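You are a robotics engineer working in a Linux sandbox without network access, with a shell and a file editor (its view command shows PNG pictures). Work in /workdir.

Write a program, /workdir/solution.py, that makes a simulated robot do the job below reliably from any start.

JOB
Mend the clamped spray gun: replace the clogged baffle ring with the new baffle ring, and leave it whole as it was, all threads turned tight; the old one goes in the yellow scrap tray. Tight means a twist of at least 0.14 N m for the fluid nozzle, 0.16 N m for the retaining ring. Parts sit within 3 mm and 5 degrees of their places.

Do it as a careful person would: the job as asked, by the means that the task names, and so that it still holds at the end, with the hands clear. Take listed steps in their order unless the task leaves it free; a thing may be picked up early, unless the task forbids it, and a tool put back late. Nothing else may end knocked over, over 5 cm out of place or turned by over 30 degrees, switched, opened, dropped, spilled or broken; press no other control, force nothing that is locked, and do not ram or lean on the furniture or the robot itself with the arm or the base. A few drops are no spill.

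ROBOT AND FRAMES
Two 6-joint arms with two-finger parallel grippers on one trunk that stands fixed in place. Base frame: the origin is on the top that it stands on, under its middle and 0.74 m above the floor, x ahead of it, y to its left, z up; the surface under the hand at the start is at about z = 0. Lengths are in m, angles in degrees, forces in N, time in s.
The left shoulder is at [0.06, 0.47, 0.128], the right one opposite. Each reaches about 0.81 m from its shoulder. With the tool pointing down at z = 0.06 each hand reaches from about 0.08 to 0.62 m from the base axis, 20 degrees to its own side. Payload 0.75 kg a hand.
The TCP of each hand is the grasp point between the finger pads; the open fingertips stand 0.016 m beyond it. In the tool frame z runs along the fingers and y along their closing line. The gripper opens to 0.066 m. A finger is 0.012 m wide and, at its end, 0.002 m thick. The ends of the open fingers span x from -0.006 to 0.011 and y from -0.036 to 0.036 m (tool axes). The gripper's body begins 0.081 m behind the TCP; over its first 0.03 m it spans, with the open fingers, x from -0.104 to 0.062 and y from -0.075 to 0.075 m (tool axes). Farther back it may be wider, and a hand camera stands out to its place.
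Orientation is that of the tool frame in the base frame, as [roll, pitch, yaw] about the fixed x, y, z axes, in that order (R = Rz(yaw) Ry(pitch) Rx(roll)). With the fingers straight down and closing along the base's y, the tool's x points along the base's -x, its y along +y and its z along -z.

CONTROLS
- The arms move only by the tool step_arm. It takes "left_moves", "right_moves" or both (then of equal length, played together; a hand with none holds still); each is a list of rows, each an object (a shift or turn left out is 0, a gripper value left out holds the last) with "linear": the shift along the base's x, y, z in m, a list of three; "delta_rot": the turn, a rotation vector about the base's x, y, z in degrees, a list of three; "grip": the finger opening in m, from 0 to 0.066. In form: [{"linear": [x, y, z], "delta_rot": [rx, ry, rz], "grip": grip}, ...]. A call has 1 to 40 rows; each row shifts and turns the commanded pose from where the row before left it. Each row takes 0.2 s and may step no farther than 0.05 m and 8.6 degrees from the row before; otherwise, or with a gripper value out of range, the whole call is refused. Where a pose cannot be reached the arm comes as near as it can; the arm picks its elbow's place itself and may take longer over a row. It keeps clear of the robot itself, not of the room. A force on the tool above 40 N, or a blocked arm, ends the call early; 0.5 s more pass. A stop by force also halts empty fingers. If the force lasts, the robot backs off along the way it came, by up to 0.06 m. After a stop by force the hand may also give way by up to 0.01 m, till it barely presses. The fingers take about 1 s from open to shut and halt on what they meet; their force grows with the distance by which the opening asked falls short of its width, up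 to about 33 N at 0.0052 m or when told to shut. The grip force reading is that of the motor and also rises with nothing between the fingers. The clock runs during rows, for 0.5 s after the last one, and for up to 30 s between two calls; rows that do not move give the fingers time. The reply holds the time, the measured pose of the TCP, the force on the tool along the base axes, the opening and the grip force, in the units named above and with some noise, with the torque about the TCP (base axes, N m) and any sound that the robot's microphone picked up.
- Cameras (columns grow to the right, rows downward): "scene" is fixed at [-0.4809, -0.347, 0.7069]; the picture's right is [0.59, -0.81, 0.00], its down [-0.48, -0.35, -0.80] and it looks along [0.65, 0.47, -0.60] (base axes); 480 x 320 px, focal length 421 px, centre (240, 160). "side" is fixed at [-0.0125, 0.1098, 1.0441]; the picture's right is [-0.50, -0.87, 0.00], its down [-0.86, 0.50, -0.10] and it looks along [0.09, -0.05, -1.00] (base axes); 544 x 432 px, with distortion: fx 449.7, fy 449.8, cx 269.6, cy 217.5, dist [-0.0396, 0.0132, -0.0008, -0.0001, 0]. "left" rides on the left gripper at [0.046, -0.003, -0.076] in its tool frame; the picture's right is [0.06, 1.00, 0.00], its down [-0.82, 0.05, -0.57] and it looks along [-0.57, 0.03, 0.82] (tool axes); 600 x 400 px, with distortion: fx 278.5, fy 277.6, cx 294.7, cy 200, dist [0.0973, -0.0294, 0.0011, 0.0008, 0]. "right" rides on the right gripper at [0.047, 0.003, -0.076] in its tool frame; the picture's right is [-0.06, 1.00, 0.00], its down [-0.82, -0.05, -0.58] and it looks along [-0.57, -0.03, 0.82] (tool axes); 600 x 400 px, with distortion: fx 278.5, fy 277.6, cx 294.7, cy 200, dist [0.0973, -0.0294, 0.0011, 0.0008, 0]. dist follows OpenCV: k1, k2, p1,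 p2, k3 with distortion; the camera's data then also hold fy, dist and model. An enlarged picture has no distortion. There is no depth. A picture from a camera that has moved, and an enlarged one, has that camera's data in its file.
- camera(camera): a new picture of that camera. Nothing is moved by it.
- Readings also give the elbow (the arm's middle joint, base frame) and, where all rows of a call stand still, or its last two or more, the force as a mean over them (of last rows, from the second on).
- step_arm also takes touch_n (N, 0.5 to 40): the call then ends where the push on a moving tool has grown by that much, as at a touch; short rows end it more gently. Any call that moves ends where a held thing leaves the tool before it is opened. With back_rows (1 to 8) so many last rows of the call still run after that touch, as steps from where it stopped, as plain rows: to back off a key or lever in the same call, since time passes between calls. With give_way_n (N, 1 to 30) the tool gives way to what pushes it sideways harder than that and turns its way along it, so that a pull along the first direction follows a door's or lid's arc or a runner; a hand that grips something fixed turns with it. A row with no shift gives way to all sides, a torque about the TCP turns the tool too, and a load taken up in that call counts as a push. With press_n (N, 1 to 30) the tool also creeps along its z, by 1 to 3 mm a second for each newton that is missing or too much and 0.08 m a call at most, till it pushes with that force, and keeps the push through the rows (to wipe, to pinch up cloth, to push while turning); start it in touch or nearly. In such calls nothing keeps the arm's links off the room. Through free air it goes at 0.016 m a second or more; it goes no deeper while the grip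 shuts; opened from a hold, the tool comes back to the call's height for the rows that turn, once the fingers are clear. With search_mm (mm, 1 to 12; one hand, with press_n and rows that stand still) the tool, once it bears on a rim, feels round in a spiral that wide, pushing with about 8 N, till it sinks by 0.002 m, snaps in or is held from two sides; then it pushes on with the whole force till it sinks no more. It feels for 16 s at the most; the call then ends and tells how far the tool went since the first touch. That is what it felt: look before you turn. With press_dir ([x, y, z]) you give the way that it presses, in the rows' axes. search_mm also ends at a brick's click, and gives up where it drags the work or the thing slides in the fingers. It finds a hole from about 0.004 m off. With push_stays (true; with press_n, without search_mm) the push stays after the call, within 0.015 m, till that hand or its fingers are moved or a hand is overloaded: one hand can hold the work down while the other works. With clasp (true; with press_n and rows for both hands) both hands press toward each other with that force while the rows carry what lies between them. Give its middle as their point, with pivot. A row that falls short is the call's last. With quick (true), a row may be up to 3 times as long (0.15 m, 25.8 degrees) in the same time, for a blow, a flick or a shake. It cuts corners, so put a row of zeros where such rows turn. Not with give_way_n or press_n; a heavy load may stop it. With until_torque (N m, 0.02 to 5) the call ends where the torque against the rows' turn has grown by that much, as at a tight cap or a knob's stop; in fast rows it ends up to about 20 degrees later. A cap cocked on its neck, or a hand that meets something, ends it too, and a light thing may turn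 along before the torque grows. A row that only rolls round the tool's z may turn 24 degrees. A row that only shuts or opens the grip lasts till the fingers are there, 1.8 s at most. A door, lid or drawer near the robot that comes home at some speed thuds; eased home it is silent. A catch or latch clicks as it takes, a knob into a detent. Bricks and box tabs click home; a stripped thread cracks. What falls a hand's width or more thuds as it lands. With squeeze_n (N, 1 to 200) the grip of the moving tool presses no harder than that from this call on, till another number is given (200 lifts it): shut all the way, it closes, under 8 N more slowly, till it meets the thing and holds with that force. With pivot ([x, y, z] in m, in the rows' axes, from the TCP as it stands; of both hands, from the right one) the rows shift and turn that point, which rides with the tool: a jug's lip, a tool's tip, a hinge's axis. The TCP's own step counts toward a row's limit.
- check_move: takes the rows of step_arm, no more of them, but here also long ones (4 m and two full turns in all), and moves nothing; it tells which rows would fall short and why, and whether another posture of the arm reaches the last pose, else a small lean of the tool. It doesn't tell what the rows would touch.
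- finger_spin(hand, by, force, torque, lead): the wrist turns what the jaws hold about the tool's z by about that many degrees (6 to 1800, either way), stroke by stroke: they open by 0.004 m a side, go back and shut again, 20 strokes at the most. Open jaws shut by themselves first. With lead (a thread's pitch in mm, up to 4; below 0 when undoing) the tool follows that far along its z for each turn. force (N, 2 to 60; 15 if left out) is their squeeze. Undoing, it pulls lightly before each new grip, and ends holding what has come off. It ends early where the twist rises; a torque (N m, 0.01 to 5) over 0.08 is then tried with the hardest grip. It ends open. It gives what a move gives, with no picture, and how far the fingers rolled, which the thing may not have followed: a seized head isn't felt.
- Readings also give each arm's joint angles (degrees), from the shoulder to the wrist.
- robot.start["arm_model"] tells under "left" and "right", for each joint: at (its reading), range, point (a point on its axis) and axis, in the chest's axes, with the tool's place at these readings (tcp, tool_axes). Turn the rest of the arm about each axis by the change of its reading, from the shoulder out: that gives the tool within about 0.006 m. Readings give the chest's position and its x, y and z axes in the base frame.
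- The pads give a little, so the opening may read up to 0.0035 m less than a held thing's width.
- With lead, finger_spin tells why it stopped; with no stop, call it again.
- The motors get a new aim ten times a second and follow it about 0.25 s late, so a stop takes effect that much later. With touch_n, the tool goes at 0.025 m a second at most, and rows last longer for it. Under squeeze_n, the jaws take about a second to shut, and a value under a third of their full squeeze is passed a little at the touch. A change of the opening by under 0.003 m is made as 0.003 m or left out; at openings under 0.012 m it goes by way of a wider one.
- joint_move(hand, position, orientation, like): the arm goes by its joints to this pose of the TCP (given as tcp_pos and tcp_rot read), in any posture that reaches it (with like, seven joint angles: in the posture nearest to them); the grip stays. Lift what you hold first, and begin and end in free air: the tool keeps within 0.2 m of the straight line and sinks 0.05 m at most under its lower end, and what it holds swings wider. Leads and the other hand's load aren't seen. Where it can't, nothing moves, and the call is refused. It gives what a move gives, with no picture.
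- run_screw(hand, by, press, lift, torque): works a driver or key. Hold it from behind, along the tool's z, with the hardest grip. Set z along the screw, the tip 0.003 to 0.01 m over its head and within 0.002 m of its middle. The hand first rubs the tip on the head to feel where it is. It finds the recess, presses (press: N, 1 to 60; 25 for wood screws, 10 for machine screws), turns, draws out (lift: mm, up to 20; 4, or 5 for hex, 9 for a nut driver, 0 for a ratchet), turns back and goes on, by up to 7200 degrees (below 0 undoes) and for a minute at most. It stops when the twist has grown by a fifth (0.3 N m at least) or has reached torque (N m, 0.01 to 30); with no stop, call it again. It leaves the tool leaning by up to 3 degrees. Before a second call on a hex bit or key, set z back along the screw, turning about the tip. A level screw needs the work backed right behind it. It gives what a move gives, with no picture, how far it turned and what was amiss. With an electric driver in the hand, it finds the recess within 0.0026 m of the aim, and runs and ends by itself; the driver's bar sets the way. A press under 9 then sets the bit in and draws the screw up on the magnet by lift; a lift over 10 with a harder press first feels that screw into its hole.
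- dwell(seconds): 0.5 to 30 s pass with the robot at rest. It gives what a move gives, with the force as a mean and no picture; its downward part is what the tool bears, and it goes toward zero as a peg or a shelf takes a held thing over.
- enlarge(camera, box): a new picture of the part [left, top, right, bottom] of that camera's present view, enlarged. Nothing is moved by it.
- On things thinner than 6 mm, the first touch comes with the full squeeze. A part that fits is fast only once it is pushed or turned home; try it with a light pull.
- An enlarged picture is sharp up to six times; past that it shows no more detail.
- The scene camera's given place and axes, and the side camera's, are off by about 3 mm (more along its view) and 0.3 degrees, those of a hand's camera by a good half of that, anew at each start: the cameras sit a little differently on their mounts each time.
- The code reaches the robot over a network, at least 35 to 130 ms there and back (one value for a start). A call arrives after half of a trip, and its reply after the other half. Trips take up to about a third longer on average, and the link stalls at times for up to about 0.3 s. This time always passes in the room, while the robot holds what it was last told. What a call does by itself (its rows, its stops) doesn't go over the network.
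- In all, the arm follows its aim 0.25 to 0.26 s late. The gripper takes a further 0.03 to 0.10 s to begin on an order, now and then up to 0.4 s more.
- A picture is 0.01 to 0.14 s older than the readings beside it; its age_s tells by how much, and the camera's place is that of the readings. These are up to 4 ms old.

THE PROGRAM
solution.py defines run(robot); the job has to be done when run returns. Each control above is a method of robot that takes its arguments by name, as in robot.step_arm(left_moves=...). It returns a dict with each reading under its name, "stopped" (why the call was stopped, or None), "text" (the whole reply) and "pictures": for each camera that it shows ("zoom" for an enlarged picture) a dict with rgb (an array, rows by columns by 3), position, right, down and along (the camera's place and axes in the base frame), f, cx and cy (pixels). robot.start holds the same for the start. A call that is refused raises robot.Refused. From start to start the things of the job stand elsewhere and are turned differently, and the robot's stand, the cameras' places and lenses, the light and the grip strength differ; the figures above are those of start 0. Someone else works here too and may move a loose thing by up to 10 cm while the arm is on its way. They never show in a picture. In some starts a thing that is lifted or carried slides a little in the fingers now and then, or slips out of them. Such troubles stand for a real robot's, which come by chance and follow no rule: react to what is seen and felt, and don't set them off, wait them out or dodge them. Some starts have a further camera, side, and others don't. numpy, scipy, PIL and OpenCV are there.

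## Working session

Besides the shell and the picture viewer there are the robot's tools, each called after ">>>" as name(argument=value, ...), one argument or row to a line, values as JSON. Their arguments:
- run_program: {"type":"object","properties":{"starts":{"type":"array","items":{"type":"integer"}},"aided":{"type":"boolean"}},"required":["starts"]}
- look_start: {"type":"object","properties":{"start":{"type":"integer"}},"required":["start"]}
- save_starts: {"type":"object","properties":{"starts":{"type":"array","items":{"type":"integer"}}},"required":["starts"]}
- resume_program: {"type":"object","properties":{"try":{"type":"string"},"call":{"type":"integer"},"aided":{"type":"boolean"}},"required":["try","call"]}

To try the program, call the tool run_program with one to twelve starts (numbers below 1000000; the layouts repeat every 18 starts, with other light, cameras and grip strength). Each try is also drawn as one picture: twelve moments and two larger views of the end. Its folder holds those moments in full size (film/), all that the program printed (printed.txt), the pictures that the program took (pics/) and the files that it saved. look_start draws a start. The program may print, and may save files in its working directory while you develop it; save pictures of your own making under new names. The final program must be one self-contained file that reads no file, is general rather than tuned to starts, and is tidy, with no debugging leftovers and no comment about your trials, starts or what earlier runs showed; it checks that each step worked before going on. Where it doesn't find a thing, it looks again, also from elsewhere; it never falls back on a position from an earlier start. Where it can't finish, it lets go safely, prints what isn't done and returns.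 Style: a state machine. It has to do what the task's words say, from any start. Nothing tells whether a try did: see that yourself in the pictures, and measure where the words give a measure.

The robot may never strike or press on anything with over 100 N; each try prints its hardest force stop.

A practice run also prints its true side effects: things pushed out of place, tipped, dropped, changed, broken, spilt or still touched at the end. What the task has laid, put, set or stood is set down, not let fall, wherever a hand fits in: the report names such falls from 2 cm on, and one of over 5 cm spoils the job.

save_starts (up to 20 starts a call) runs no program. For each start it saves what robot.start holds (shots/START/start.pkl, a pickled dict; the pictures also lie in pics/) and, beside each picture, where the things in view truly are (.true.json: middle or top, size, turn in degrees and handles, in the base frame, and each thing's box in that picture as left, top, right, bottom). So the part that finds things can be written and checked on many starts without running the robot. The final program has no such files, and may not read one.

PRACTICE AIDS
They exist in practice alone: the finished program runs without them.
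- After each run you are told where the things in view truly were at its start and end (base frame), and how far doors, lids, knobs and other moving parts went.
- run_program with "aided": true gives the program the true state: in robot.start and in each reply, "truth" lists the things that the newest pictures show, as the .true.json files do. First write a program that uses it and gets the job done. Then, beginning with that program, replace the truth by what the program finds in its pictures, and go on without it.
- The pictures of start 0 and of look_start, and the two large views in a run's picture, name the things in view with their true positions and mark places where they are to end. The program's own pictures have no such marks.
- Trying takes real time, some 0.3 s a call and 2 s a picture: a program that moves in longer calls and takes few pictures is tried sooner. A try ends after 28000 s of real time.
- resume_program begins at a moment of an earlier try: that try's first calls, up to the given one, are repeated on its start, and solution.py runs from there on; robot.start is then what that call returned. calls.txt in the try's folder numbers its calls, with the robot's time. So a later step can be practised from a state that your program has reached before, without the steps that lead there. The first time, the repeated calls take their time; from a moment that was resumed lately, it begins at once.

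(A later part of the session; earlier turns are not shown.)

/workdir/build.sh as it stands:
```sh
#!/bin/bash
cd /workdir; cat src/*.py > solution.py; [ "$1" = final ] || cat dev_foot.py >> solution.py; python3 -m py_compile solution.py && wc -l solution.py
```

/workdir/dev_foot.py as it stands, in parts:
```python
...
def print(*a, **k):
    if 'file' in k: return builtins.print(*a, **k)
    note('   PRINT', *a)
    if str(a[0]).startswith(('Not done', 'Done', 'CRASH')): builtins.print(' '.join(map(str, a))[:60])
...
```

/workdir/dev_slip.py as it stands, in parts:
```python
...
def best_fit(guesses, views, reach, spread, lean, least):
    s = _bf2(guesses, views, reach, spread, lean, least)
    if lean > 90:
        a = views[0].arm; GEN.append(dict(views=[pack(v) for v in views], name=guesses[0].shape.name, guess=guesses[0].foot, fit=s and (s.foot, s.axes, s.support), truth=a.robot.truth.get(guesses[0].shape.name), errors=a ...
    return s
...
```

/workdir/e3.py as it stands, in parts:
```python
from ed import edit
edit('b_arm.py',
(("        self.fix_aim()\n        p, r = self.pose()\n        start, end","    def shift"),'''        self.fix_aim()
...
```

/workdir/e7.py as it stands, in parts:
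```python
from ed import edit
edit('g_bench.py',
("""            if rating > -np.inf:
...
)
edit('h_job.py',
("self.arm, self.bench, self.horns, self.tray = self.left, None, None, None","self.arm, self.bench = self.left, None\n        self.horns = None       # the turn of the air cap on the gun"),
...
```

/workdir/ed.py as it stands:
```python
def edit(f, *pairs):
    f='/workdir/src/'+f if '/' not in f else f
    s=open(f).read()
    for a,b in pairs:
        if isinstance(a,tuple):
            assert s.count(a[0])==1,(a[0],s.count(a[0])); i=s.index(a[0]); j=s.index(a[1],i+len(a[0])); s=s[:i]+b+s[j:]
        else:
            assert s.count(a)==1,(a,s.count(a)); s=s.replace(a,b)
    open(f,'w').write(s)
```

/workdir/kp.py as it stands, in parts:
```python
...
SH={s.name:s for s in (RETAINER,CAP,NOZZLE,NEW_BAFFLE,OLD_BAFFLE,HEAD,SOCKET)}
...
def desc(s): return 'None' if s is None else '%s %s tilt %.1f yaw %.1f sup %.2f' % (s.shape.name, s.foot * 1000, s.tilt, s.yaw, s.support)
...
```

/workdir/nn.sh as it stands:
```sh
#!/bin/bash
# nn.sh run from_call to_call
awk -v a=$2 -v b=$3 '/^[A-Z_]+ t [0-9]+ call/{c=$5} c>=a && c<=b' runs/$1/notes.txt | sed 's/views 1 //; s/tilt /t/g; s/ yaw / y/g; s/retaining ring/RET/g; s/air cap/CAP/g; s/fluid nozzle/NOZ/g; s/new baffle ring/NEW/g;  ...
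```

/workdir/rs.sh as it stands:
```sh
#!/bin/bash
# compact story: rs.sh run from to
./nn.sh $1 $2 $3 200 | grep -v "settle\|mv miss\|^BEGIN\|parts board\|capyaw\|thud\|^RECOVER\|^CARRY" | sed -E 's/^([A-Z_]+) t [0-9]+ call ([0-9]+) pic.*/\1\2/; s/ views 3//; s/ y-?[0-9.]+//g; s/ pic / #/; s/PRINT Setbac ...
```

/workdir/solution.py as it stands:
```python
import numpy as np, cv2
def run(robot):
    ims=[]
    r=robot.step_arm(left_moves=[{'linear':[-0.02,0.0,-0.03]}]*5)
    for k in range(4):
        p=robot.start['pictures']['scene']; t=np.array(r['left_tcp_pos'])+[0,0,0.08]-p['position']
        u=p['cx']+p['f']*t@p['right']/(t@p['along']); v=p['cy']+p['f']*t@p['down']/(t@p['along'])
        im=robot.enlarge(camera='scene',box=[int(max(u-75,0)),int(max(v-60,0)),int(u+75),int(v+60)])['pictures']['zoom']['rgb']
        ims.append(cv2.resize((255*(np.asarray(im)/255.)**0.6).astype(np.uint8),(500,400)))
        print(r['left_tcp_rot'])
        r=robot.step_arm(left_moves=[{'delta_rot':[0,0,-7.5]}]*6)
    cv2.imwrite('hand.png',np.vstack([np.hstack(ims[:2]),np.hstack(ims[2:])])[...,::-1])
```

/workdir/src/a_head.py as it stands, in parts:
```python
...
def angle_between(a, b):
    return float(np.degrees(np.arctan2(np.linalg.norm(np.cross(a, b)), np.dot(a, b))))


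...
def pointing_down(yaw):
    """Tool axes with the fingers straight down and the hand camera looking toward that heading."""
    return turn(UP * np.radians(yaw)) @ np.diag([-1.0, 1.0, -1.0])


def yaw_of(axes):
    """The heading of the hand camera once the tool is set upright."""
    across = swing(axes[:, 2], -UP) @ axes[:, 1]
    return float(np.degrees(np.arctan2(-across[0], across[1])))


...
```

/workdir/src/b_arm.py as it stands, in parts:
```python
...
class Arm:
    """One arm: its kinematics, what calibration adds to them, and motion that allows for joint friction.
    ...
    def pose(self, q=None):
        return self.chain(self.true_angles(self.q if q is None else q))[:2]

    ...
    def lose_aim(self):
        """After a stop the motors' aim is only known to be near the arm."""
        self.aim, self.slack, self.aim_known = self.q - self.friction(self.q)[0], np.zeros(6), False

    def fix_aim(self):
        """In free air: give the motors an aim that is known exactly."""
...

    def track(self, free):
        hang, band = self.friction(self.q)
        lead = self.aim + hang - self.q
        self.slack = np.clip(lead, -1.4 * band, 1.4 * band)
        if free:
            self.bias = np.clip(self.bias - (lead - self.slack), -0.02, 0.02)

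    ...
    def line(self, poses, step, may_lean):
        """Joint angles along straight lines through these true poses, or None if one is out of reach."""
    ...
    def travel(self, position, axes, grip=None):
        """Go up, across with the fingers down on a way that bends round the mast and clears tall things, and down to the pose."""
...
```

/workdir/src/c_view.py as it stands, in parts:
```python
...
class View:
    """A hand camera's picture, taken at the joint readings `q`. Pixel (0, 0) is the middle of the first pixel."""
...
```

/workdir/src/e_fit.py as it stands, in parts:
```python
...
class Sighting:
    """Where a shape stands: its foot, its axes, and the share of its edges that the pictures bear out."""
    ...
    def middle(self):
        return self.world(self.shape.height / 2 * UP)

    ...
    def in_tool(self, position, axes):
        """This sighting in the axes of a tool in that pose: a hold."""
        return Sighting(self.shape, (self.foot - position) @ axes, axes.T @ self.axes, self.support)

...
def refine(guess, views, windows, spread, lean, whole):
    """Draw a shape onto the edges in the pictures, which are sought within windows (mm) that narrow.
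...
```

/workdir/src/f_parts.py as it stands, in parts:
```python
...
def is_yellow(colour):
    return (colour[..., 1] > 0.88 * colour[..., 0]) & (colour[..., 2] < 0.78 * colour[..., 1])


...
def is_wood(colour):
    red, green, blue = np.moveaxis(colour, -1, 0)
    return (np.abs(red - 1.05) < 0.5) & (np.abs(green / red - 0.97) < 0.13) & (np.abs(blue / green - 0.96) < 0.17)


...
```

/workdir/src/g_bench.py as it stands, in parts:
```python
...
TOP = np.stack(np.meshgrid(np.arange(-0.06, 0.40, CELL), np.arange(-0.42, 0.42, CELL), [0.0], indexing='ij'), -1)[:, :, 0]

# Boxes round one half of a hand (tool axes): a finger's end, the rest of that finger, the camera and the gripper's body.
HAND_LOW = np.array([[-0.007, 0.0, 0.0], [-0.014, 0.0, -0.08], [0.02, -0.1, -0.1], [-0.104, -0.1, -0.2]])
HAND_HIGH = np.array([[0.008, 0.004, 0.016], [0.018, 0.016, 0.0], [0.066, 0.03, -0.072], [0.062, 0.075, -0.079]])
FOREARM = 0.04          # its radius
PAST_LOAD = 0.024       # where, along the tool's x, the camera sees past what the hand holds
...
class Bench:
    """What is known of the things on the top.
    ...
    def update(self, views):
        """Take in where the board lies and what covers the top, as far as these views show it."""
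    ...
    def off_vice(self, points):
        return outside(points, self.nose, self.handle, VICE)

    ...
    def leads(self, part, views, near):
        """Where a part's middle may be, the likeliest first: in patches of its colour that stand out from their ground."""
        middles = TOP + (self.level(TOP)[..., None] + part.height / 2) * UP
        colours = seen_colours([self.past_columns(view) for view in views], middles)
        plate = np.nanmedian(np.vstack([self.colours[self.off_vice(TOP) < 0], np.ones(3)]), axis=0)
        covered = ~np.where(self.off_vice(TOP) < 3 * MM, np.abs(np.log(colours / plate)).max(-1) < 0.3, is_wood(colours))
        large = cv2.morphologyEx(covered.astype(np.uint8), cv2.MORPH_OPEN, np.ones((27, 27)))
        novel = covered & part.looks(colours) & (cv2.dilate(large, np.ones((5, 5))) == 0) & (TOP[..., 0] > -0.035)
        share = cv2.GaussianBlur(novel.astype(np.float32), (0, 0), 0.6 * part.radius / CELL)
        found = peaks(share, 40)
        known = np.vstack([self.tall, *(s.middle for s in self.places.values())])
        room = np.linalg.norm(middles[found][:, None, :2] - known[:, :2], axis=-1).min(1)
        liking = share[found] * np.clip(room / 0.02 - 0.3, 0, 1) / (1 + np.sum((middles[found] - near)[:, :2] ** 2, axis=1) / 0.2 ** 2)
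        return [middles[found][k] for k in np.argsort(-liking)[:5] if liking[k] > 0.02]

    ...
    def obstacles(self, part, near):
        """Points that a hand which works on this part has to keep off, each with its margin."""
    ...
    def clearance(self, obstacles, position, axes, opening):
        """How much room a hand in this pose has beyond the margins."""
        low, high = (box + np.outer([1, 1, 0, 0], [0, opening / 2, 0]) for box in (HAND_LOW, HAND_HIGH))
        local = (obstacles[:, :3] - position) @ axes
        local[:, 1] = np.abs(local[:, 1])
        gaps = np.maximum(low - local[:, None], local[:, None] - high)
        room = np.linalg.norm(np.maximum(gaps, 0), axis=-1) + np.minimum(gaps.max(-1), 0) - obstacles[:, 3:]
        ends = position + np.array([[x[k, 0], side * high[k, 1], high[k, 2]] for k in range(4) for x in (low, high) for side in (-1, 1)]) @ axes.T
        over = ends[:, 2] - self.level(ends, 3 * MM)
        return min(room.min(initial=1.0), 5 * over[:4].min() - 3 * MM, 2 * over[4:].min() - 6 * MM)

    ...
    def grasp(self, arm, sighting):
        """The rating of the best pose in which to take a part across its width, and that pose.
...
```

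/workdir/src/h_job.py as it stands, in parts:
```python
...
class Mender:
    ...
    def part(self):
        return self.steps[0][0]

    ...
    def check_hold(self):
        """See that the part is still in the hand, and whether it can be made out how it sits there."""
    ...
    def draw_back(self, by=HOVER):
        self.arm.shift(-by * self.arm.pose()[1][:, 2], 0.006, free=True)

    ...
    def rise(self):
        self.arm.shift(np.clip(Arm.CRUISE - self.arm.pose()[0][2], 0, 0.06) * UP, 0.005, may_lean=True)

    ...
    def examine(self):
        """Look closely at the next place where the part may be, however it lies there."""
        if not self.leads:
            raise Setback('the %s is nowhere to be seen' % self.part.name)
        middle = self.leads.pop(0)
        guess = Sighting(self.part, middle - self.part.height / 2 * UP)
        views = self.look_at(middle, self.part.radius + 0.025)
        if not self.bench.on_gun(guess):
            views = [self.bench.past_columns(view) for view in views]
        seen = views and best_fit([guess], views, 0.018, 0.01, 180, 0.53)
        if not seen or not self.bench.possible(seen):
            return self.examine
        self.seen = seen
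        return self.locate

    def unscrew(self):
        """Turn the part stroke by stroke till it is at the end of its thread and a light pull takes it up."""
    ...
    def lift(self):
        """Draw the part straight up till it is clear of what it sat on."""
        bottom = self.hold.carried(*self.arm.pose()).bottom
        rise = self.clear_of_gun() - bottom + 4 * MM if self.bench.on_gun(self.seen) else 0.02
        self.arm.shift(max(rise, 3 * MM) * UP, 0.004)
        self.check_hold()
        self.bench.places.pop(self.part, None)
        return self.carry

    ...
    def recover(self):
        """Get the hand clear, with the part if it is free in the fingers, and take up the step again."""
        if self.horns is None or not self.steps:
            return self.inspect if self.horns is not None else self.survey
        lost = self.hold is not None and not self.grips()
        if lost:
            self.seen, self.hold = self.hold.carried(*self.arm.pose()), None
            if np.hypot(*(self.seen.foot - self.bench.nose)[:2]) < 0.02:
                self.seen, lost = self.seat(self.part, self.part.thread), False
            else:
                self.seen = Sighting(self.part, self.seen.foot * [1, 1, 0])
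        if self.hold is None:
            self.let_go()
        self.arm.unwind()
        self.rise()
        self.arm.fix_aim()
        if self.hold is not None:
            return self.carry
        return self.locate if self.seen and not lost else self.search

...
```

View /workdir/runs/033_start0/hand.png

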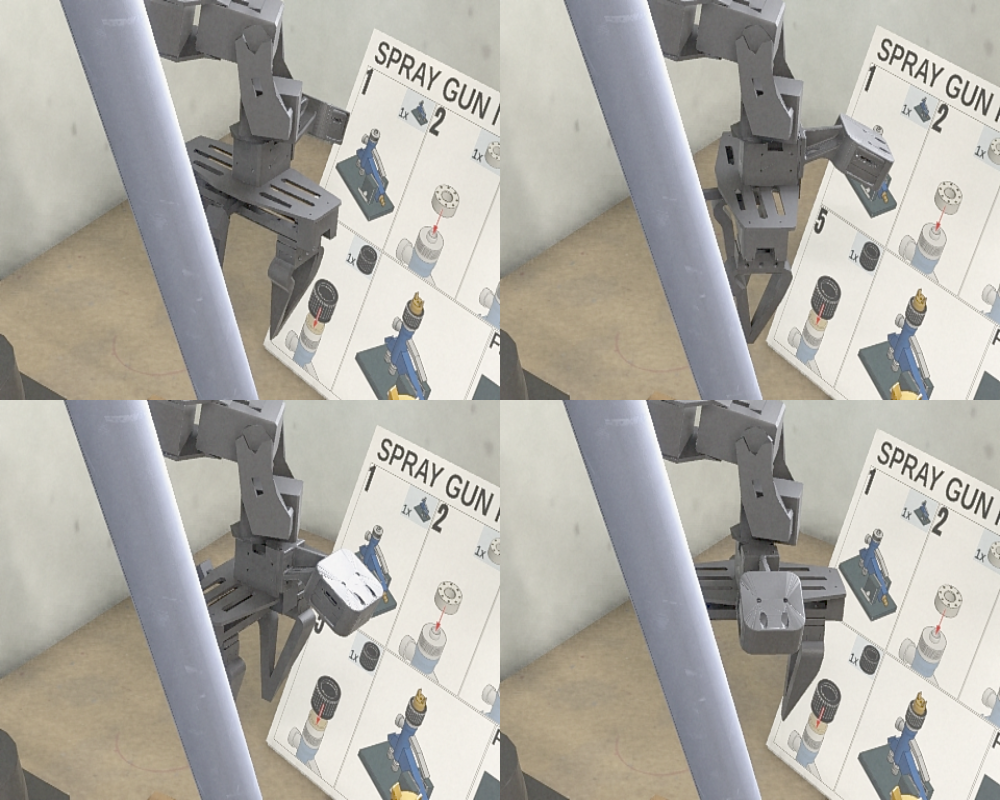

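```bash
cd /workdir && cat > /tmp/e.py <<'E'
from ed import edit
edit('g_bench.py',
 (("# Boxes round one half of a hand","FOREARM = 0.04"),
"""# Boxes round one half of a hand (tool axes): a finger's end, the rest of it, the camera, the rail, the bracket, the wrist.
HAND_LOW = np.array([[-7, 0, 0], [-14, 0, -80], [20, -100, -100], [-28, -100, -115], [-104, -100, -150], [-38, -100, -230]]) * MM
HAND_HIGH = np.array([[8, 4, 16], [18, 16, 0], [66, 26, -72], [28, 75, -79], [0, 26, -81], [38, 38, -115]]) * MM
"""),
 ("np.outer([1, 1, 0, 0], [0, opening / 2, 0])","np.outer([1, 1, 0, 0, 0, 0], [0, opening / 2, 0])"),
 ("for k in range(4) for x in (low, high)","for k in range(6) for x in (low, high)"),
 ("""        covered = ~np.where(self.off_vice(TOP) < 3 * MM, np.abs(np.log(colours / plate)).max(-1) < 0.3, is_wood(colours))
""","""        ground = is_wood(colours) | (is_yellow(colours) & ~part.looks(colours))
        covered = ~np.where(self.off_vice(TOP) < 3 * MM, np.abs(np.log(colours / plate)).max(-1) < 0.3, ground)
"""))
edit('b_arm.py',
 ("""    def track(self, free):
""","""    def renew_aim(self):
        \"\"\"In free air: start afresh, in case the motors have not taken their aim just as it was sent.\"\"\"
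        self.lose_aim()
        self.fix_aim()

    def track(self, free):
"""))
edit('h_job.py',
 ("""        self.rise()
        self.arm.fix_aim()
""","""        self.rise()
        self.arm.renew_aim()
"""),
 ("""        self.seen = seen
        return self.locate
""","""        self.seen = seen
        self.arm.renew_aim()
        return self.locate
"""))
E
cp -r src /tmp/src_before; PYTHONPATH=/workdir python3 /tmp/e.py; grep -n "^HAND_\|^FOREARM" src/g_bench.py; ./build.sh; cat > room.py <<'E'
from kp import *
class FR:
    def __init__(s,st): s.start=st
def load(run):
    st,G,L=pickle.load(open(f'runs/{run}/gen.pkl','rb')); l=L[-1]
    arm=Arm(FR(st),l['views'][0]['arm']); arm.errors=l['errors']
    b=Bench.__new__(Bench); b.__dict__.update(l['bench']); b.board=Sighting(SOCKET,*l['board']); b.places={SH[k]:Sighting(SH[k],*v) for k,v in l['places'].items()}
    g=[g for g in G if g['fit']][-1]
    return arm,b,Sighting(SH[g['name']],*g['fit'][:2]),st
if __name__=='__main__':
  for run in sys.argv[1:]:
    arm,b,s,st=load(run); r,p,a=b.grasp(arm,s)
    print(run,arm.name,desc(s),'nose',b.nose*1000,'rating %.2f'%r,'slant %.0f lean %.0f'%(s.in_tool(p,a).slant,angle_between(a[:,2],-UP)),'clear %.1f'%(1000*b.clearance(b.obstacles(s.shape,s.foot),p,a,s.shape.opening)))
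E
python3 room.py 032_start83 032_start86 027_start29 027_start17 027_start8 030_start71
```

```text
9:HAND_LOW = np.array([[-7, 0, 0], [-14, 0, -80], [20, -100, -100], [-28, -100, -115], [-104, -100, -150], [-38, -100, -230]]) * MM
10:HAND_HIGH = np.array([[8, 4, 16], [18, 16, 0], [66, 26, -72], [28, 75, -79], [0, 26, -81], [38, 38, -115]]) * MM
11:FOREARM = 0.04          # its radius
2010 solution.py
032_start83 left fluid nozzle [134.43  29.81  23.71] tilt 89.6 yaw 5.2 sup 0.00 nose [124.04 -11.01 119.41] rating -0.91 slant 65 lean 26 clear -10.0
032_start86 right clogged baffle ring [261.63 -14.34   9.88] tilt 55.9 yaw -1.6 sup 0.00 nose [181.92  42.58 119.66] rating -0.59 slant 45 lean 13 clear -5.9
027_start29 left fluid nozzle [204.83 -25.71  23.32] tilt 131.3 yaw 6.6 sup 0.00 nose [122.59 -10.46 119.44] rating -0.93 slant 115 lean 18 clear -10.0
027_start17 right clogged baffle ring [202.09   1.26  -0.67] tilt 2.7 yaw 34.9 sup 0.00 nose [130.78  37.62 119.35] rating -0.84 slant 3 lean 0 clear -8.7
027_start8 right clogged baffle ring [ 152.51 -385.22   14.41] tilt 89.5 yaw 1.9 sup 0.00 nose [126.7   39.91 120.12] rating -0.02 slant 45 lean 45 clear 1.5
030_start71 left new baffle ring [ 23.86 293.8   11.36] tilt 0.4 yaw 18.8 sup 0.00 nose [131.62  37.25 119.4 ] rating 0.57 slant 10 lean 10 clear 7.2
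```

```bash
cd /workdir && cat > /tmp/e.py <<'E'
from ed import edit
edit('g_bench.py',
 (("# Boxes round one half of a hand","FOREARM = 0.04"),
"""# Boxes round one half of a hand (tool axes): a finger's end, the rest of that finger, the camera, the rail, the bracket,
# and last one round the whole body, whose corners are empty.
HAND_LOW = np.array([[-7, 0, 0], [-14, 0, -80], [20, -100, -100], [-34, -100, -200], [-104, -100, -150], [-104, -100, -200]]) * MM
HAND_HIGH = np.array([[8, 4, 16], [18, 16, 0], [66, 30, -72], [30, 75, -79], [0, 26, -81], [62, 75, -79]]) * MM
"""),
 ("""- obstacles[:, 3:]
""","""- obstacles[:, 3:]
        room[:, -1] = np.maximum(room[:, -1], room[:, -1] / 8)
"""))
E
PYTHONPATH=/workdir python3 /tmp/e.py; ./build.sh;python3 room.py 032_start83 032_start86 027_start29 027_start17 027_start8 030_start71; ./rs.sh 032_start89 201 260 250
```

```text
2012 solution.py
032_start83 left fluid nozzle [134.43  29.81  23.71] tilt 89.6 yaw 5.2 sup 0.00 nose [124.04 -11.01 119.41] rating -1.05 slant 65 lean 31 clear -11.5
032_start86 right clogged baffle ring [261.63 -14.34   9.88] tilt 55.9 yaw -1.6 sup 0.00 nose [181.92  42.58 119.66] rating -0.72 slant 50 lean 10 clear -7.3
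027_start29 left fluid nozzle [204.83 -25.71  23.32] tilt 131.3 yaw 6.6 sup 0.00 nose [122.59 -10.46 119.44] rating -1.02 slant 115 lean 18 clear -11.0
027_start17 right clogged baffle ring [202.09   1.26  -0.67] tilt 2.7 yaw 34.9 sup 0.00 nose [130.78  37.62 119.35] rating -0.84 slant 3 lean 0 clear -8.7
027_start8 right clogged baffle ring [ 152.51 -385.22   14.41] tilt 89.5 yaw 1.9 sup 0.00 nose [126.7   39.91 120.12] rating -0.02 slant 45 lean 45 clear 1.5
030_start71 left new baffle ring [ 23.86 293.8   11.36] tilt 0.4 yaw 18.8 sup 0.00 nose [131.62  37.25 119.4 ] rating 0.57 slant 10 lean 10 clear 7.2

CHECK_MOUNT201 | INJECTED NOZ at [132 37 223]
LOCATE208 | NOZ [131 39 127] t0 sup 0.80 #50 TRUE [129 40] z 128 t0
UNSCREW211 | NOZ [131 39 128] t0 sup 0.75 #51 TRUE [129 40] z 128 t0 | ! 228 stopped in row 5 (left hand): the held thing left the tool; the commanded pose is now the measured one | the left arm was stopped: stopped in row 5 (left hand): the held thi
LOCATE232 | NOZ [131 39 127] t0 sup 0.72 #52 TRUE [129 40] z 128 t0
UNSCREW234 | NOZ [131 39 128] t0 sup 0.77 #53 TRUE [129 40] z 128 t0 | NOZ [131 39 128 ] t0 sup 0.76 #54 TRUE [129 40] z 128 t0 | NOZ [131 39 127] t0 sup 0.75 #55 TRUE [129 40] z 128 t0
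```

```bash
cd /workdir && cat > /tmp/e.py <<'E'
from ed import edit
edit('h_job.py',
 ("""        self.check_hold()
        self.bench.places.pop(self.part, None)
""","""        if angle_between(self.arm.pose()[1][:, 2], -UP) > SLANTWISE:
            self.draw_back()
        self.check_hold()
        self.bench.places.pop(self.part, None)
"""),
 ('''"""Draw the part straight up till it is clear of what it sat on."""''','''"""Draw the part straight up till it is clear of what it sat on, and back the way that a leaning hand came."""'''))
E
PYTHONPATH=/workdir python3 /tmp/e.py; ./build.sh && cat dev_slip.py >> solution.py && python3 -m py_compile solution.py
```

```text
2014 solution.py
```

>>> run_program(
  starts=[83,86,90,91,92,93,94,95,96,99],
  aided=true,
)

```text
start 83: the program ran to its end; ended at 997 s after 701 calls; force stops 0; side effects: none; picture: runs/034_start83/film.png
truly, at the start (base frame, m): new baffle ring middle [0.064, 0.293, 0.012], turned -7.0 degrees; air cap middle [0.129, -0.01, 0.155], turned -90.0 degrees; retaining ring middle [0.129, -0.01, 0.136], turned -90.0 degrees; scrap top [0.058, -0.261, 0.004], turned -65.0 degrees; spray gun leaflet middle [0.338, 0.007, 0.133], turned -81.0 degrees; clamped spray gun middle [0.129, -0.04, 0.068], turned -90.0 degrees; gun parts board middle [0.081, 0.202, 0.014], turned -56.0 degrees; yellow scrap tray middle [0.058, -0.261, 0.015], turned -65.0 degrees
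truly, at the end (base frame, m): new baffle ring middle [0.129, -0.01, 0.135], turned 90.0 degrees; air cap middle [0.129, -0.01, 0.156], turned -93.0 degrees; fluid nozzle middle [0.129, -0.01, 0.142], turned 71.0 degrees; retaining ring middle [0.129, -0.01, 0.136], turned -91.0 degrees; clogged baffle ring middle [0.061, -0.251, 0.009], turned -74.0 degrees; scrap top [0.058, -0.261, 0.004], turned -65.0 degrees; gun parts board middle [0.081, 0.203, 0.014], turned -56.0 degrees; spray gun leaflet middle [0.338, 0.007, 0.133], turned -81.0 degrees; yellow scrap tray middle [0.058, -0.261, 0.015], turned -65.0 degrees; clamped spray gun middle [0.129, -0.04, 0.068], turned -90.0 degrees
Done.

start 86: the program ran to its end; ended at 408 s after 211 calls; force stops 0; side effects: none; picture: runs/034_start86/film.png
truly, at the start (base frame, m): new baffle ring middle [0.159, 0.184, 0.017], turned 112.0 degrees; air cap middle [0.179, 0.04, 0.155], turned -90.0 degrees; retaining ring middle [0.179, 0.04, 0.136], turned -90.0 degrees; scrap top [0.14, -0.238, 0.004], turned -58.0 degrees; spray gun leaflet middle [0.353, 0.052, 0.133], turned -91.0 degrees; clamped spray gun middle [0.179, 0.01, 0.068], turned -90.0 degrees; yellow scrap tray middle [0.14, -0.238, 0.015], turned -58.0 degrees; gun parts board middle [0.129, 0.24, 0.014], turned -74.0 degrees
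truly, at the end (base frame, m): new baffle ring middle [0.159, 0.184, 0.017], turned 112.0 degrees; air cap middle [0.178, 0.285, 0.026], turned -15.0 degrees; fluid nozzle middle [0.179, 0.04, 0.142], turned -90.0 degrees; retaining ring middle [0.116, 0.226, 0.024], turned -59.0 degrees; clogged baffle ring middle [0.179, 0.04, 0.135], turned -90.0 degrees; scrap top [0.14, -0.238, 0.004], turned -58.0 degrees; gun parts board middle [0.129, 0.24, 0.014], turned -74.0 degrees; spray gun leaflet middle [0.353, 0.052, 0.133], turned -91.0 degrees; yellow scrap tray middle [0.14, -0.238, 0.015], turned -58.0 degrees; clamped spray gun middle [0.179, 0.01, 0.068], turned -90.0 degrees
Not done: air cap not laid aside; fluid nozzle not stood in

start 90: the program ran to its end; ended at 1673 s after 1217 calls; force stops 0; side effects: none; picture: runs/034_start90/film.png
truly, at the start (base frame, m): new baffle ring middle [0.111, 0.226, 0.017], turned -48.0 degrees; air cap middle [0.179, 0.04, 0.155], turned -90.0 degrees; retaining ring middle [0.179, 0.04, 0.136], turned -90.0 degrees; scrap top [0.135, -0.203, 0.004], turned -83.0 degrees; spray gun leaflet middle [0.397, 0.097, 0.133], turned -104.0 degrees; clamped spray gun middle [0.179, 0.01, 0.068], turned -90.0 degrees; gun parts board middle [0.143, 0.277, 0.014], turned -84.0 degrees; lacquer bottle middle [0.179, -0.71, 0.02], turned -180.0 degrees; red touch-up bottle middle [0.079, -0.7, 0.02], turned -180.0 degrees; yellow scrap tray middle [0.135, -0.203, 0.015], turned -83.0 degrees
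truly, at the end (base frame, m): new baffle ring middle [0.179, 0.04, 0.135], turned -45.0 degrees; air cap middle [0.179, 0.04, 0.156], turned -91.0 degrees; fluid nozzle middle [0.179, 0.04, 0.142], turned -88.0 degrees; retaining ring middle [0.179, 0.04, 0.136], turned -86.0 degrees; clogged baffle ring middle [0.138, -0.198, 0.009], turned -90.0 degrees; scrap top [0.135, -0.203, 0.004], turned -83.0 degrees; gun parts board middle [0.143, 0.278, 0.014], turned -84.0 degrees; spray gun leaflet middle [0.397, 0.097, 0.133], turned -104.0 degrees; yellow scrap tray middle [0.135, -0.203, 0.015], turned -83.0 degrees; clamped spray gun middle [0.179, 0.01, 0.068], turned -90.0 degrees
Done.

start 91: the program ran to its end; ended at 1247 s after 770 calls; force stops 0; side effects: none; picture: runs/034_start91/film.png
truly, at the start (base frame, m): new baffle ring middle [0.067, 0.294, 0.017], turned -15.0 degrees; air cap middle [0.129, 0.04, 0.155], turned -90.0 degrees; retaining ring middle [0.129, 0.04, 0.136], turned -90.0 degrees; scrap top [0.093, -0.238, 0.004], turned -96.0 degrees; spray gun leaflet middle [0.345, 0.099, 0.133], turned -88.0 degrees; clamped spray gun middle [0.129, 0.01, 0.068], turned -90.0 degrees; gun parts board middle [0.013, 0.269, 0.014], turned -96.0 degrees; yellow scrap tray middle [0.093, -0.238, 0.015], turned -96.0 degrees
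truly, at the end (base frame, m): new baffle ring middle [0.129, 0.041, 0.135], turned 0.0 degrees; air cap middle [0.129, 0.04, 0.156], turned 91.0 degrees; fluid nozzle middle [0.129, 0.04, 0.142], turned -95.0 degrees; retaining ring middle [0.129, 0.04, 0.136], turned -102.0 degrees; clogged baffle ring middle [0.095, -0.241, 0.009], turned -90.0 degrees; scrap top [0.094, -0.238, 0.004], turned -96.0 degrees; spray gun leaflet middle [0.345, 0.099, 0.133], turned -88.0 degrees; gun parts board middle [0.013, 0.269, 0.014], turned -96.0 degrees; yellow scrap tray middle [0.094, -0.238, 0.015], turned -96.0 degrees; clamped spray gun middle [0.129, 0.01, 0.068], turned -90.0 degrees
Done.

start 92: the program ran to its end; ended at 1008 s after 676 calls; force stops 0; side effects: none; picture: runs/034_start92/film.png
truly, at the start (base frame, m): new baffle ring middle [0.108, 0.241, 0.017], turned -143.0 degrees; air cap middle [0.179, 0.04, 0.155], turned -90.0 degrees; retaining ring middle [0.179, 0.04, 0.136], turned -90.0 degrees; scrap top [0.107, -0.217, 0.004], turned -61.0 degrees; spray gun leaflet middle [0.36, 0.091, 0.133], turned -91.0 degrees; clamped spray gun middle [0.179, 0.01, 0.068], turned -90.0 degrees; gun parts board middle [0.142, 0.274, 0.014], turned -87.0 degrees; lacquer bottle middle [0.179, -0.71, 0.02], turned -180.0 degrees
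truly, at the end (base frame, m): new baffle ring middle [0.178, 0.04, 0.135], turned -90.0 degrees; air cap middle [0.179, 0.04, 0.156], turned -91.0 degrees; fluid nozzle middle [0.179, 0.04, 0.142], turned -87.0 degrees; retaining ring middle [0.179, 0.04, 0.136], turned -81.0 degrees; clogged baffle ring middle [0.108, -0.212, 0.009], turned -89.0 degrees; scrap top [0.107, -0.217, 0.004], turned -61.0 degrees; gun parts board middle [0.142, 0.274, 0.014], turned -87.0 degrees; spray gun leaflet middle [0.36, 0.091, 0.133], turned -91.0 degrees; yellow scrap tray middle [0.107, -0.217, 0.015], turned -61.0 degrees; clamped spray gun middle [0.179, 0.01, 0.068], turned -90.0 degrees
Done.

start 93: the program ran to its end; ended at 1212 s after 825 calls; force stops 0; side effects: none; picture: runs/034_start93/film.png
truly, at the start (base frame, m): new baffle ring middle [0.15, 0.189, 0.017], turned 150.0 degrees; air cap middle [0.129, 0.04, 0.155], turned -90.0 degrees; retaining ring middle [0.129, 0.04, 0.136], turned -90.0 degrees; scrap top [0.158, -0.226, 0.004], turned -82.0 degrees; spray gun leaflet middle [0.333, 0.081, 0.133], turned -94.0 degrees; clamped spray gun middle [0.129, 0.01, 0.068], turned -90.0 degrees; yellow scrap tray middle [0.158, -0.226, 0.015], turned -82.0 degrees; gun parts board middle [0.083, 0.248, 0.014], turned -76.0 degrees
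truly, at the end (base frame, m): new baffle ring middle [0.129, 0.04, 0.135], turned 179.0 degrees; air cap middle [0.129, 0.04, 0.156], turned -87.0 degrees; fluid nozzle middle [0.129, 0.04, 0.142], turned -92.0 degrees; retaining ring middle [0.129, 0.04, 0.136], turned -60.0 degrees; clogged baffle ring middle [0.153, -0.221, 0.009], turned -104.0 degrees; scrap top [0.158, -0.226, 0.004], turned -82.0 degrees; gun parts board middle [0.083, 0.248, 0.014], turned -76.0 degrees; spray gun leaflet middle [0.333, 0.081, 0.133], turned -94.0 degrees; yellow scrap tray middle [0.158, -0.226, 0.015], turned -82.0 degrees; clamped spray gun middle [0.129, 0.01, 0.068], turned -90.0 degrees
Done.

start 94: the program ran to its end; ended at 1372 s after 959 calls; force stops 0; side effects: none; picture: runs/034_start94/film.png
truly, at the start (base frame, m): new baffle ring middle [0.226, 0.227, 0.017], turned -27.0 degrees; air cap middle [0.179, 0.04, 0.155], turned -90.0 degrees; retaining ring middle [0.179, 0.04, 0.136], turned -90.0 degrees; scrap top [0.159, -0.217, 0.004], turned -70.0 degrees; spray gun leaflet middle [0.394, 0.08, 0.133], turned -87.0 degrees; clamped spray gun middle [0.179, 0.01, 0.068], turned -90.0 degrees; gun parts board middle [0.141, 0.236, 0.014], turned -81.0 degrees; yellow scrap tray middle [0.159, -0.217, 0.015], turned -70.0 degrees
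truly, at the end (base frame, m): new baffle ring middle [0.178, 0.041, 0.135], turned 45.0 degrees; air cap middle [0.179, 0.04, 0.156], turned -90.0 degrees; fluid nozzle middle [0.179, 0.04, 0.142], turned -119.0 degrees; retaining ring middle [0.179, 0.04, 0.136], turned -35.0 degrees; scrap top [0.159, -0.217, 0.004], turned -70.0 degrees; gun parts board middle [0.142, 0.236, 0.014], turned -82.0 degrees; spray gun leaflet middle [0.394, 0.08, 0.133], turned -87.0 degrees; yellow scrap tray middle [0.159, -0.217, 0.015], turned -70.0 degrees; clamped spray gun middle [0.179, 0.01, 0.068], turned -90.0 degrees
Done.

start 95: the program ran to its end; ended at 808 s after 284 calls; force stops 0; side effects: gn ring on the floor; picture: runs/034_start95/film.png
truly, at the start (base frame, m): new baffle ring middle [0.09, 0.278, 0.017], turned -66.0 degrees; air cap middle [0.179, 0.04, 0.155], turned -90.0 degrees; retaining ring middle [0.179, 0.04, 0.136], turned -90.0 degrees; scrap top [0.101, -0.213, 0.004], turned -82.0 degrees; gun parts board middle [0.159, 0.23, 0.014], turned -100.0 degrees; spray gun leaflet middle [0.396, -0.013, 0.133], turned -95.0 degrees; clamped spray gun middle [0.179, 0.01, 0.068], turned -90.0 degrees
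truly, at the end (base frame, m): new baffle ring middle [0.09, 0.278, 0.017], turned -66.0 degrees; air cap middle [0.179, 0.04, 0.156], turned -95.0 degrees; fluid nozzle middle [0.179, 0.04, 0.142], turned -90.0 degrees; retaining ring middle [-1.161, 0.144, -0.719], turned 2.0 degrees; clogged baffle ring middle [0.179, 0.04, 0.135], turned -90.0 degrees; scrap top [0.101, -0.213, 0.004], turned -82.0 degrees; gun parts board middle [0.159, 0.23, 0.014], turned -100.0 degrees; clamped spray gun middle [0.179, 0.01, 0.068], turned -90.0 degrees; yellow scrap tray middle [0.101, -0.213, 0.015], turned -82.0 degrees; spray gun leaflet middle [0.396, -0.013, 0.133], turned -95.0 degrees
Not done: retaining ring not laid aside; air cap not laid as

start 96: the program ran to its end; ended at 1434 s after 958 calls; force stops 0; side effects: none; picture: runs/034_start96/film.png
truly, at the start (base frame, m): new baffle ring middle [0.066, 0.175, 0.017], turned -82.0 degrees; air cap middle [0.179, 0.04, 0.155], turned -90.0 degrees; retaining ring middle [0.179, 0.04, 0.136], turned -90.0 degrees; scrap top [0.144, -0.185, 0.004], turned -85.0 degrees; spray gun leaflet middle [0.365, 0.009, 0.133], turned -89.0 degrees; clamped spray gun middle [0.179, 0.01, 0.068], turned -90.0 degrees; gun parts board middle [0.096, 0.266, 0.014], turned -63.0 degrees; lacquer bottle middle [0.179, -0.71, 0.02], turned -180.0 degrees; red touch-up bottle middle [0.079, -0.7, 0.02], turned -180.0 degrees
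truly, at the end (base frame, m): new baffle ring middle [0.18, 0.04, 0.135], turned -44.0 degrees; air cap middle [0.179, 0.04, 0.156], turned 91.0 degrees; fluid nozzle middle [0.179, 0.04, 0.142], turned -73.0 degrees; retaining ring middle [0.179, 0.04, 0.136], turned 55.0 degrees; clogged baffle ring middle [0.145, -0.179, 0.009], turned -87.0 degrees; scrap top [0.144, -0.185, 0.004], turned -85.0 degrees; gun parts board middle [0.096, 0.265, 0.014], turned -63.0 degrees; yellow scrap tray middle [0.144, -0.185, 0.015], turned -85.0 degrees; clamped spray gun middle [0.179, 0.01, 0.068], turned -90.0 degrees; spray gun leaflet middle [0.365, 0.009, 0.133], turned -89.0 degrees
Done.

start 99: the program ran to its end; ended at 410 s after 243 calls; force stops 0; side effects: none; picture: runs/034_start99/film.png
truly, at the start (base frame, m): new baffle ring middle [0.054, 0.267, 0.017], turned 144.0 degrees; air cap middle [0.129, -0.01, 0.155], turned -90.0 degrees; retaining ring middle [0.129, -0.01, 0.136], turned -90.0 degrees; scrap top [0.018, -0.258, 0.004], turned -122.0 degrees; spray gun leaflet middle [0.334, -0.066, 0.133], turned -88.0 degrees; clamped spray gun middle [0.129, -0.04, 0.068], turned -90.0 degrees; gun parts board middle [0.126, 0.241, 0.014], turned -88.0 degrees; yellow scrap tray middle [0.018, -0.258, 0.015], turned -122.0 degrees
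truly, at the end (base frame, m): new baffle ring middle [0.054, 0.267, 0.017], turned 144.0 degrees; air cap middle [0.143, 0.255, 0.028], turned -120.0 degrees; fluid nozzle middle [0.135, -0.004, 0.158], turned 69.0 degrees; retaining ring middle [0.106, 0.206, 0.024], turned -35.0 degrees; clogged baffle ring middle [0.129, -0.01, 0.135], turned -90.0 degrees; scrap top [0.018, -0.258, 0.004], turned -122.0 degrees; clamped spray gun middle [0.129, -0.04, 0.068], turned -90.0 degrees; spray gun leaflet middle [0.334, -0.066, 0.133], turned -88.0 degrees; yellow scrap tray middle [0.018, -0.258, 0.015], turned -122.0 degrees
Not done: fluid nozzle not stood in the socket; clogged baff
```

```bash
cd /workdir; python3 sm.py 034 | sed 's/; commanded pose is now measured[^;]*//; s/stopped in row//g; s/(left hand)://g; s/INJECTED/INJ/g' | cut -c1-420; ./rs.sh 034_start86 130 175 200;  ./rs.sh 034_start99 195 225 200; grep -B8 "LOCATE.*new baffle" runs/034_start94/notes.txt | grep "fit  clogged" | tail -1
```

```text
034_start83 OK 996.8 701 F14 .22/.24/.28 .27/.34/.85 | check_mount@192 INJ NOZ at [123. -11. 222.]; check_mount@327 INJ NEW at [ 47. 282. 138.]; search@334 NEW/fitted 
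034_start86 FAIL 407.7 211 F13  | check_ground@147 INJ CAP at [194. 141. 219.]; search@154 CAP/aside; locate@183 left arm cannot reach [ 0.1 -0.1  0.1]; locate@187 left arm cannot reach [ 0.1 -0.1  0.1]; locate@191 left arm cannot reach [ 0.1 -0.1  0.1]; locate@195 left arm cannot reach [ 0.1 -0.1  0.1]; locate@199 left arm cannot reach [ 0.1 -0.1  0.1]; locate@203 left arm cannot reach [ 0.1 -0.1  0.1]; locate@207 l
034_start90 OK 1672.9 1217 F15 .20/.33/.27 .21/.31/.79 .26/.36/.44 .20/.28/.49 | check_mount@482 INJ CAP at [204. 180. 134.]; search@489 CAP/fitted; check_mount@554 INJ RET at [133. 166. 164.]; search@561 RET/fitted; inspect@734 The CAP has turned.; verify@797 The CAP does not sit right yet.; inspect@961 The CAP has turned.; verify@1040 The CAP does not sit right yet.; lower@1093 RET does not go down 
034_start91 OK 1247.3 770 F15 .15/.29/.30 .21/.31/.66 | check_ground@147 INJ CAP at [ 59. 137. 219.]; search@154 CAP/aside; examine@181 CAP is nowhere to be seen; search@187 CAP/aside; check_mount@382 INJ NOZ at [ 50. 229. 142.]; search@389 NOZ/fitted; search@610 RET/fitted 
034_start92 OK 1007.5 676 F14 .14/.26/.30 .20/.33/.77 | check_mount@271 INJ NEW at [115. 236. 170.]; search@278 NEW/fitted; check_mount@528 INJ RET at [ 96. 153. 105.]; search@535 RET/fitted 
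034_start93 OK 1211.6 825 F14 .25/.17/.32 .14/.26/.47 | check_mount@211 INJ NOZ at [144. 124. 218.]; search@218 NOZ/sock; check_mount@296 INJ NEW at [147. 189. 195.]; search@303 NEW/fitted; ! 623  6  held thing left tool; check_mount@622 left arm was stopped:  6  held thing left to; search@627 CAP/fitted 
034_start94 OK 1371.7 959 F11 .13/.23/.29 .16/.32/.45 .13/.27/.36 | lower@211 NOZ does not go down; check_mount@305 INJ NEW at [231. 225. 166.]; search@312 NEW/fitted; check_mount@566 INJ RET at [131. 203. 139.]; search@573 RET/fitted; inspect@723 The CAP has turned.; verify@797 The CAP does not sit right yet. 
034_start95 FAIL 808.3 284 F8  | check_ground@115 INJ RET at [148. 132. 218.]; search@122 RET/aside; examine@154 RET is nowhere to be seen; search@160 RET/aside; examine@198 RET is nowhere to be seen; search@204 RET/aside; examine@236 RET is nowhere to be seen; search@242 RET/aside; examine@280 RET is nowhere to be seen ...1 more
034_start96 OK 1434.1 958 F15 .18/.29/.25 .18/.34/.49 .20/.30/.81 | check_ground@141 INJ CAP at [149. 135. 217.]; search@148 CAP/aside; check_mount@321 INJ NOZ at [147. 248. 194.]; search@328 NOZ/fitted; search@537 CAP/fitted; inspect@721 The CAP has turned.; verify@785 The CAP does not sit right yet. 
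034_start99 FAIL 409.9 243 F12  | check_mount@190 INJ NOZ at [144.  13. 221.]; search@197 NOZ/sock; examine@216 NOZ is nowhere to be seen; locate@220 left arm cannot reach [0.2 0.  0.1]; locate@224 left arm cannot reach [0.2 0.  0.1]; locate@228 left arm cannot reach [0.2 0.  0.1]; locate@232 left arm cannot reach [0.2 0.  0.1]; locate@236 left arm cannot reach [0.2 0.  0.1]; locate@240 left arm cannot reach [0.2 0. 

PICK130 | CAP [181 40 139] t0 sup 0.77 #39 TRUE [179 40] z 140 t0
LIFT145 | CAP [180 41 165] t1 sup 0.65 #40 TRUE [179 41] z 166 t2
CHECK_GROUND147 | INJECTED CAP at [194 141 219]
SEARCH154 | leads [180 292] [170 -146] [50 -248] TRUE [0.178, 0.285, 0.026]
EXAMINE168 | CAP None #50 TRUE [178 285] z 1 t99
EXAMINE174 | CAP None #53 TRUE [178 285] z 1 t99


SEARCH197 | leads [172 -126] [242 124] [250 -100] [258 -246] [188 -16] TRUE [0.135, -0.004, 0.158]
EXAMINE212 | NOZ None views 2 #58 TRUE [135 -4] z 140 t0
EXAMINE216 EXAMINE216 EXAMINE216 EXAMINE216 EXAMINE216 EXAMINE216 | the NOZ is nowhere to be seen
LOCATE220 | grasp -0.67 slant 40 lean 40 | the left arm cannot reach [0 0 0]
LOCATE224 | grasp -0.67 slant 40 lean 40 | the left arm cannot reach [0 0 0]

   fit  clogged baffle ring [ 162.5 -217.6    3.9] tilt 1.2 yaw -105.0 sup 0.90 views 1 pic 63 TRUE [ 159. -217.] z 4 tilt 0 yaw -103.0
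```

```bash
cd /workdir && cat > ge.py <<'E'
from kp import *
import glob
from multiprocessing import Pool
class FR:
    def __init__(s,st): s.start=st
def unpack(st,g):
    arm=Arm(FR(st),g['views'][0]['arm']); arm.errors=g['errors']; arm.top_colour=g['top']; vs=[]
    for p in g['views']:
        v=View(dict(p['pic'],rgb=cv2.imdecode(p['rgb'],1)),arm,p['q']); v.hidden=np.unpackbits(p['hidden'])[:v.hidden.size].reshape(v.hidden.shape); vs.append(v)
    return vs
def one(a):
    run,i=a; st,G,L=pickle.load(open(f'runs/{run}/gen.pkl','rb')); g=G[i]; vs=unpack(st,g); sh=SH[g['name']]
    if len(vs)>3: return None
    guess=Sighting(sh,g['guess']); f=best_fit([guess],vs,0.018,0.01,180,0.0); t=g['truth']
    there=t is not None and np.linalg.norm(np.array(t['centre'][:2])-guess.middle[:2])<0.025
    if f is None: return (run,i,g['name'],there,None,0,0,0,len(vs))
    ok=there and np.linalg.norm(np.array(t['centre'][:2])-f.middle[:2])<0.016 and min(abs(f.tilt-t['tilt']),abs(180-f.tilt-t['tilt']) if sh.reversible else 999)<15
    per=[refine(f,[v],np.array([1.6,1.0,0.6,0.4,0.4])*0.7,0.003,4,True).support for v in vs]
    return (run,i,g['name'],there,ok,f.support,np.mean(per),max(per),len(vs))
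if __name__=='__main__':
    jobs=[]
    for r in sys.argv[1:]:
        for d in sorted(glob.glob(f'runs/{r}*')):
            if os.path.exists(d+'/gen.pkl'): jobs+=[(d[5:],i) for i in range(len(pickle.load(open(d+'/gen.pkl','rb'))[1]))]
    R=[r for r in Pool(os.cpu_count()).map(one,jobs,1) if r]; pickle.dump(R,open('/tmp/ge.pkl','wb'))
    for n in sorted({r[2] for r in R}):
        for key in ((True,True),(True,False),(True,None),(False,False)):
            v=sorted((r for r in R if r[2]==n and (r[3],r[4])==key),key=lambda r:r[5])
            v2=v[:7] if key[0] else v[-7:]
            if v: print(n[:6],key,len(v),' '.join('%.0f/%.0f/%.0f'%tuple(100*x for x in r[5:8])+('(%s:%d)'%(r[0][1:3]+r[0][9:],r[1]) if key[0] and not key[1] else '') for r in v2))
E
nproc; OMP_NUM_THREADS=1 timeout 570 python3 -c "import os,runpy,sys; import builtins; builtins.os=os; sys.argv=['ge.py','030','032','034','027']; runpy.run_path('ge.py',run_name='__main__')" 2>&1 | tail -30
```

```text
2
```

```bash
cd /workdir && sed -i 's/^import glob$/import glob, os/' ge.py && OMP_NUM_THREADS=1 OPENBLAS_NUM_THREADS=1 python3 ge.py 030 032 034 > /tmp/ge.txt 2>&1; cat /tmp/ge.txt
```

```text
Still running in the background as job /tmp/bash_jobs.1000/a77cca5aa3f2 (pid 23934).
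```

```bash
ps aux --sort=-%cpu | head -8 | cut -c1-160; free -g | head -2
```

```text
USER       PID %CPU %MEM    VSZ   RSS TTY      STAT START   TIME COMMAND
root         1  0.5  0.3  66792 14308 ?        S<Ll Dec25   4:14 /process_api --firecracker-init --addr 0.0.0.0:2024 --max-ws-buffer-size 32768 --block-local-co
root     18410  0.4  0.0      0     0 ?        I    Dec25   2:40 [kdamond.0]
root        51  0.1  0.0      0     0 ?        S    Dec25   1:07 [kswapd0]
root        15  0.0  0.0      0     0 ?        R    Dec25   0:08 [rcu_preempt]
root     23725  0.0  0.0      0     0 ?        I    07:11   0:00 [kworker/1:0-virtio_vsock]
root       357  0.0  0.0      0     0 ?        I<   Dec25   0:06 [kworker/1:1H-kblockd]
               total        used        free      shared  buff/cache   available
Mem:               3           0           3           0           0           3
```

```bash
cat /tmp/ge.txt
```

```text
air ca (True, True) 17 33/52/59 34/46/53 39/52/57 44/56/60 46/56/60 47/53/56 47/65/66
air ca (False, False) 1 30/32/32
clogge (True, True) 4 44/54/72 49/74/76 56/79/81 71/76/84
fluid  (True, True) 20 31/35/37 39/60/62 40/57/58 40/51/54 41/47/51 42/58/61 42/52/52
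fluid  (True, False) 1 26/30/39(3280:5)
fluid  (False, False) 15 17/23/35 18/21/27 18/23/33 19/24/30 20/19/30 20/22/34 24/24/29
new ba (True, True) 10 59/88/89 62/86/92 69/76/77 72/86/88 73/88/92 80/90/90 82/90/92
retain (True, True) 7 55/66/69 57/71/74 57/66/72 58/68/70 65/79/84 66/74/76 67/75/76
retain (False, False) 12 19/23/37 20/20/22 26/27/58 28/31/63 29/22/53 31/34/66 33/53/84
```

```bash
cd /workdir && grep "call 216\|call 220 " runs/034_start99/notes.txt | tail -2; cat > t40.py <<'E'
from room import *
st,G,L=pickle.load(open('runs/034_start99/gen.pkl','rb')); l=L[-1]
arm=Arm(FR(st),'left'); arm.errors=l['errors']; arm.q=G[-1]['views'][-1]['q']; arm.tall=l['bench']['tall']; arm.aim_known=True
p,r=arm.pose(); print(p,yaw_of(r),angle_between(r[:,2],-UP),np.degrees(arm.q).round(),np.degrees(arm.limits).T.round())
def mv(*poses,**k):
    for n in range(1,len(poses)+1): print(n,poses[n-1][0].round(3),round(yaw_of(poses[n-1][1])),arm.line(poses[:n],0.03,True) is not None)
arm.move=mv
arm.travel(np.array([0.15,-0.01,0.22]),pointing_down(-80))
t=arm.tall; print(t[(t[:,0]<0.27)&(t[:,2]>0.15)].round(3)[::4][:12])
E
python3 t40.py
```

```text
LOCATE t 379 call 220 pic 58 fluid nozzle/stood in the socket p [ 130.6 -128.6  224.6] yaw -5
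RECOVER t 379 call 220 pic 58 fluid nozzle/stood in the socket p [ 130.6 -128.6  224.6] yaw -5
[ 0.13 -0.12  0.23] -4.716691758963756 19.108666429815543 [84. 48. 16. -2. 97. 80.] [[-175. -104.    2. -175. -105. -175.]
 [ 175.   70.  178.  175.  126.  175.]]
1 [ 0.13 -0.12  0.23] -5 True
2 [ 0.13 -0.12  0.23] -5 False
3 [ 0.16 -0.07  0.22] -41 False
4 [ 0.15 -0.01  0.22] -80 False
5 [ 0.15 -0.01  0.22] -80 False
6 [ 0.15 -0.01  0.22] -80 False
[]
```

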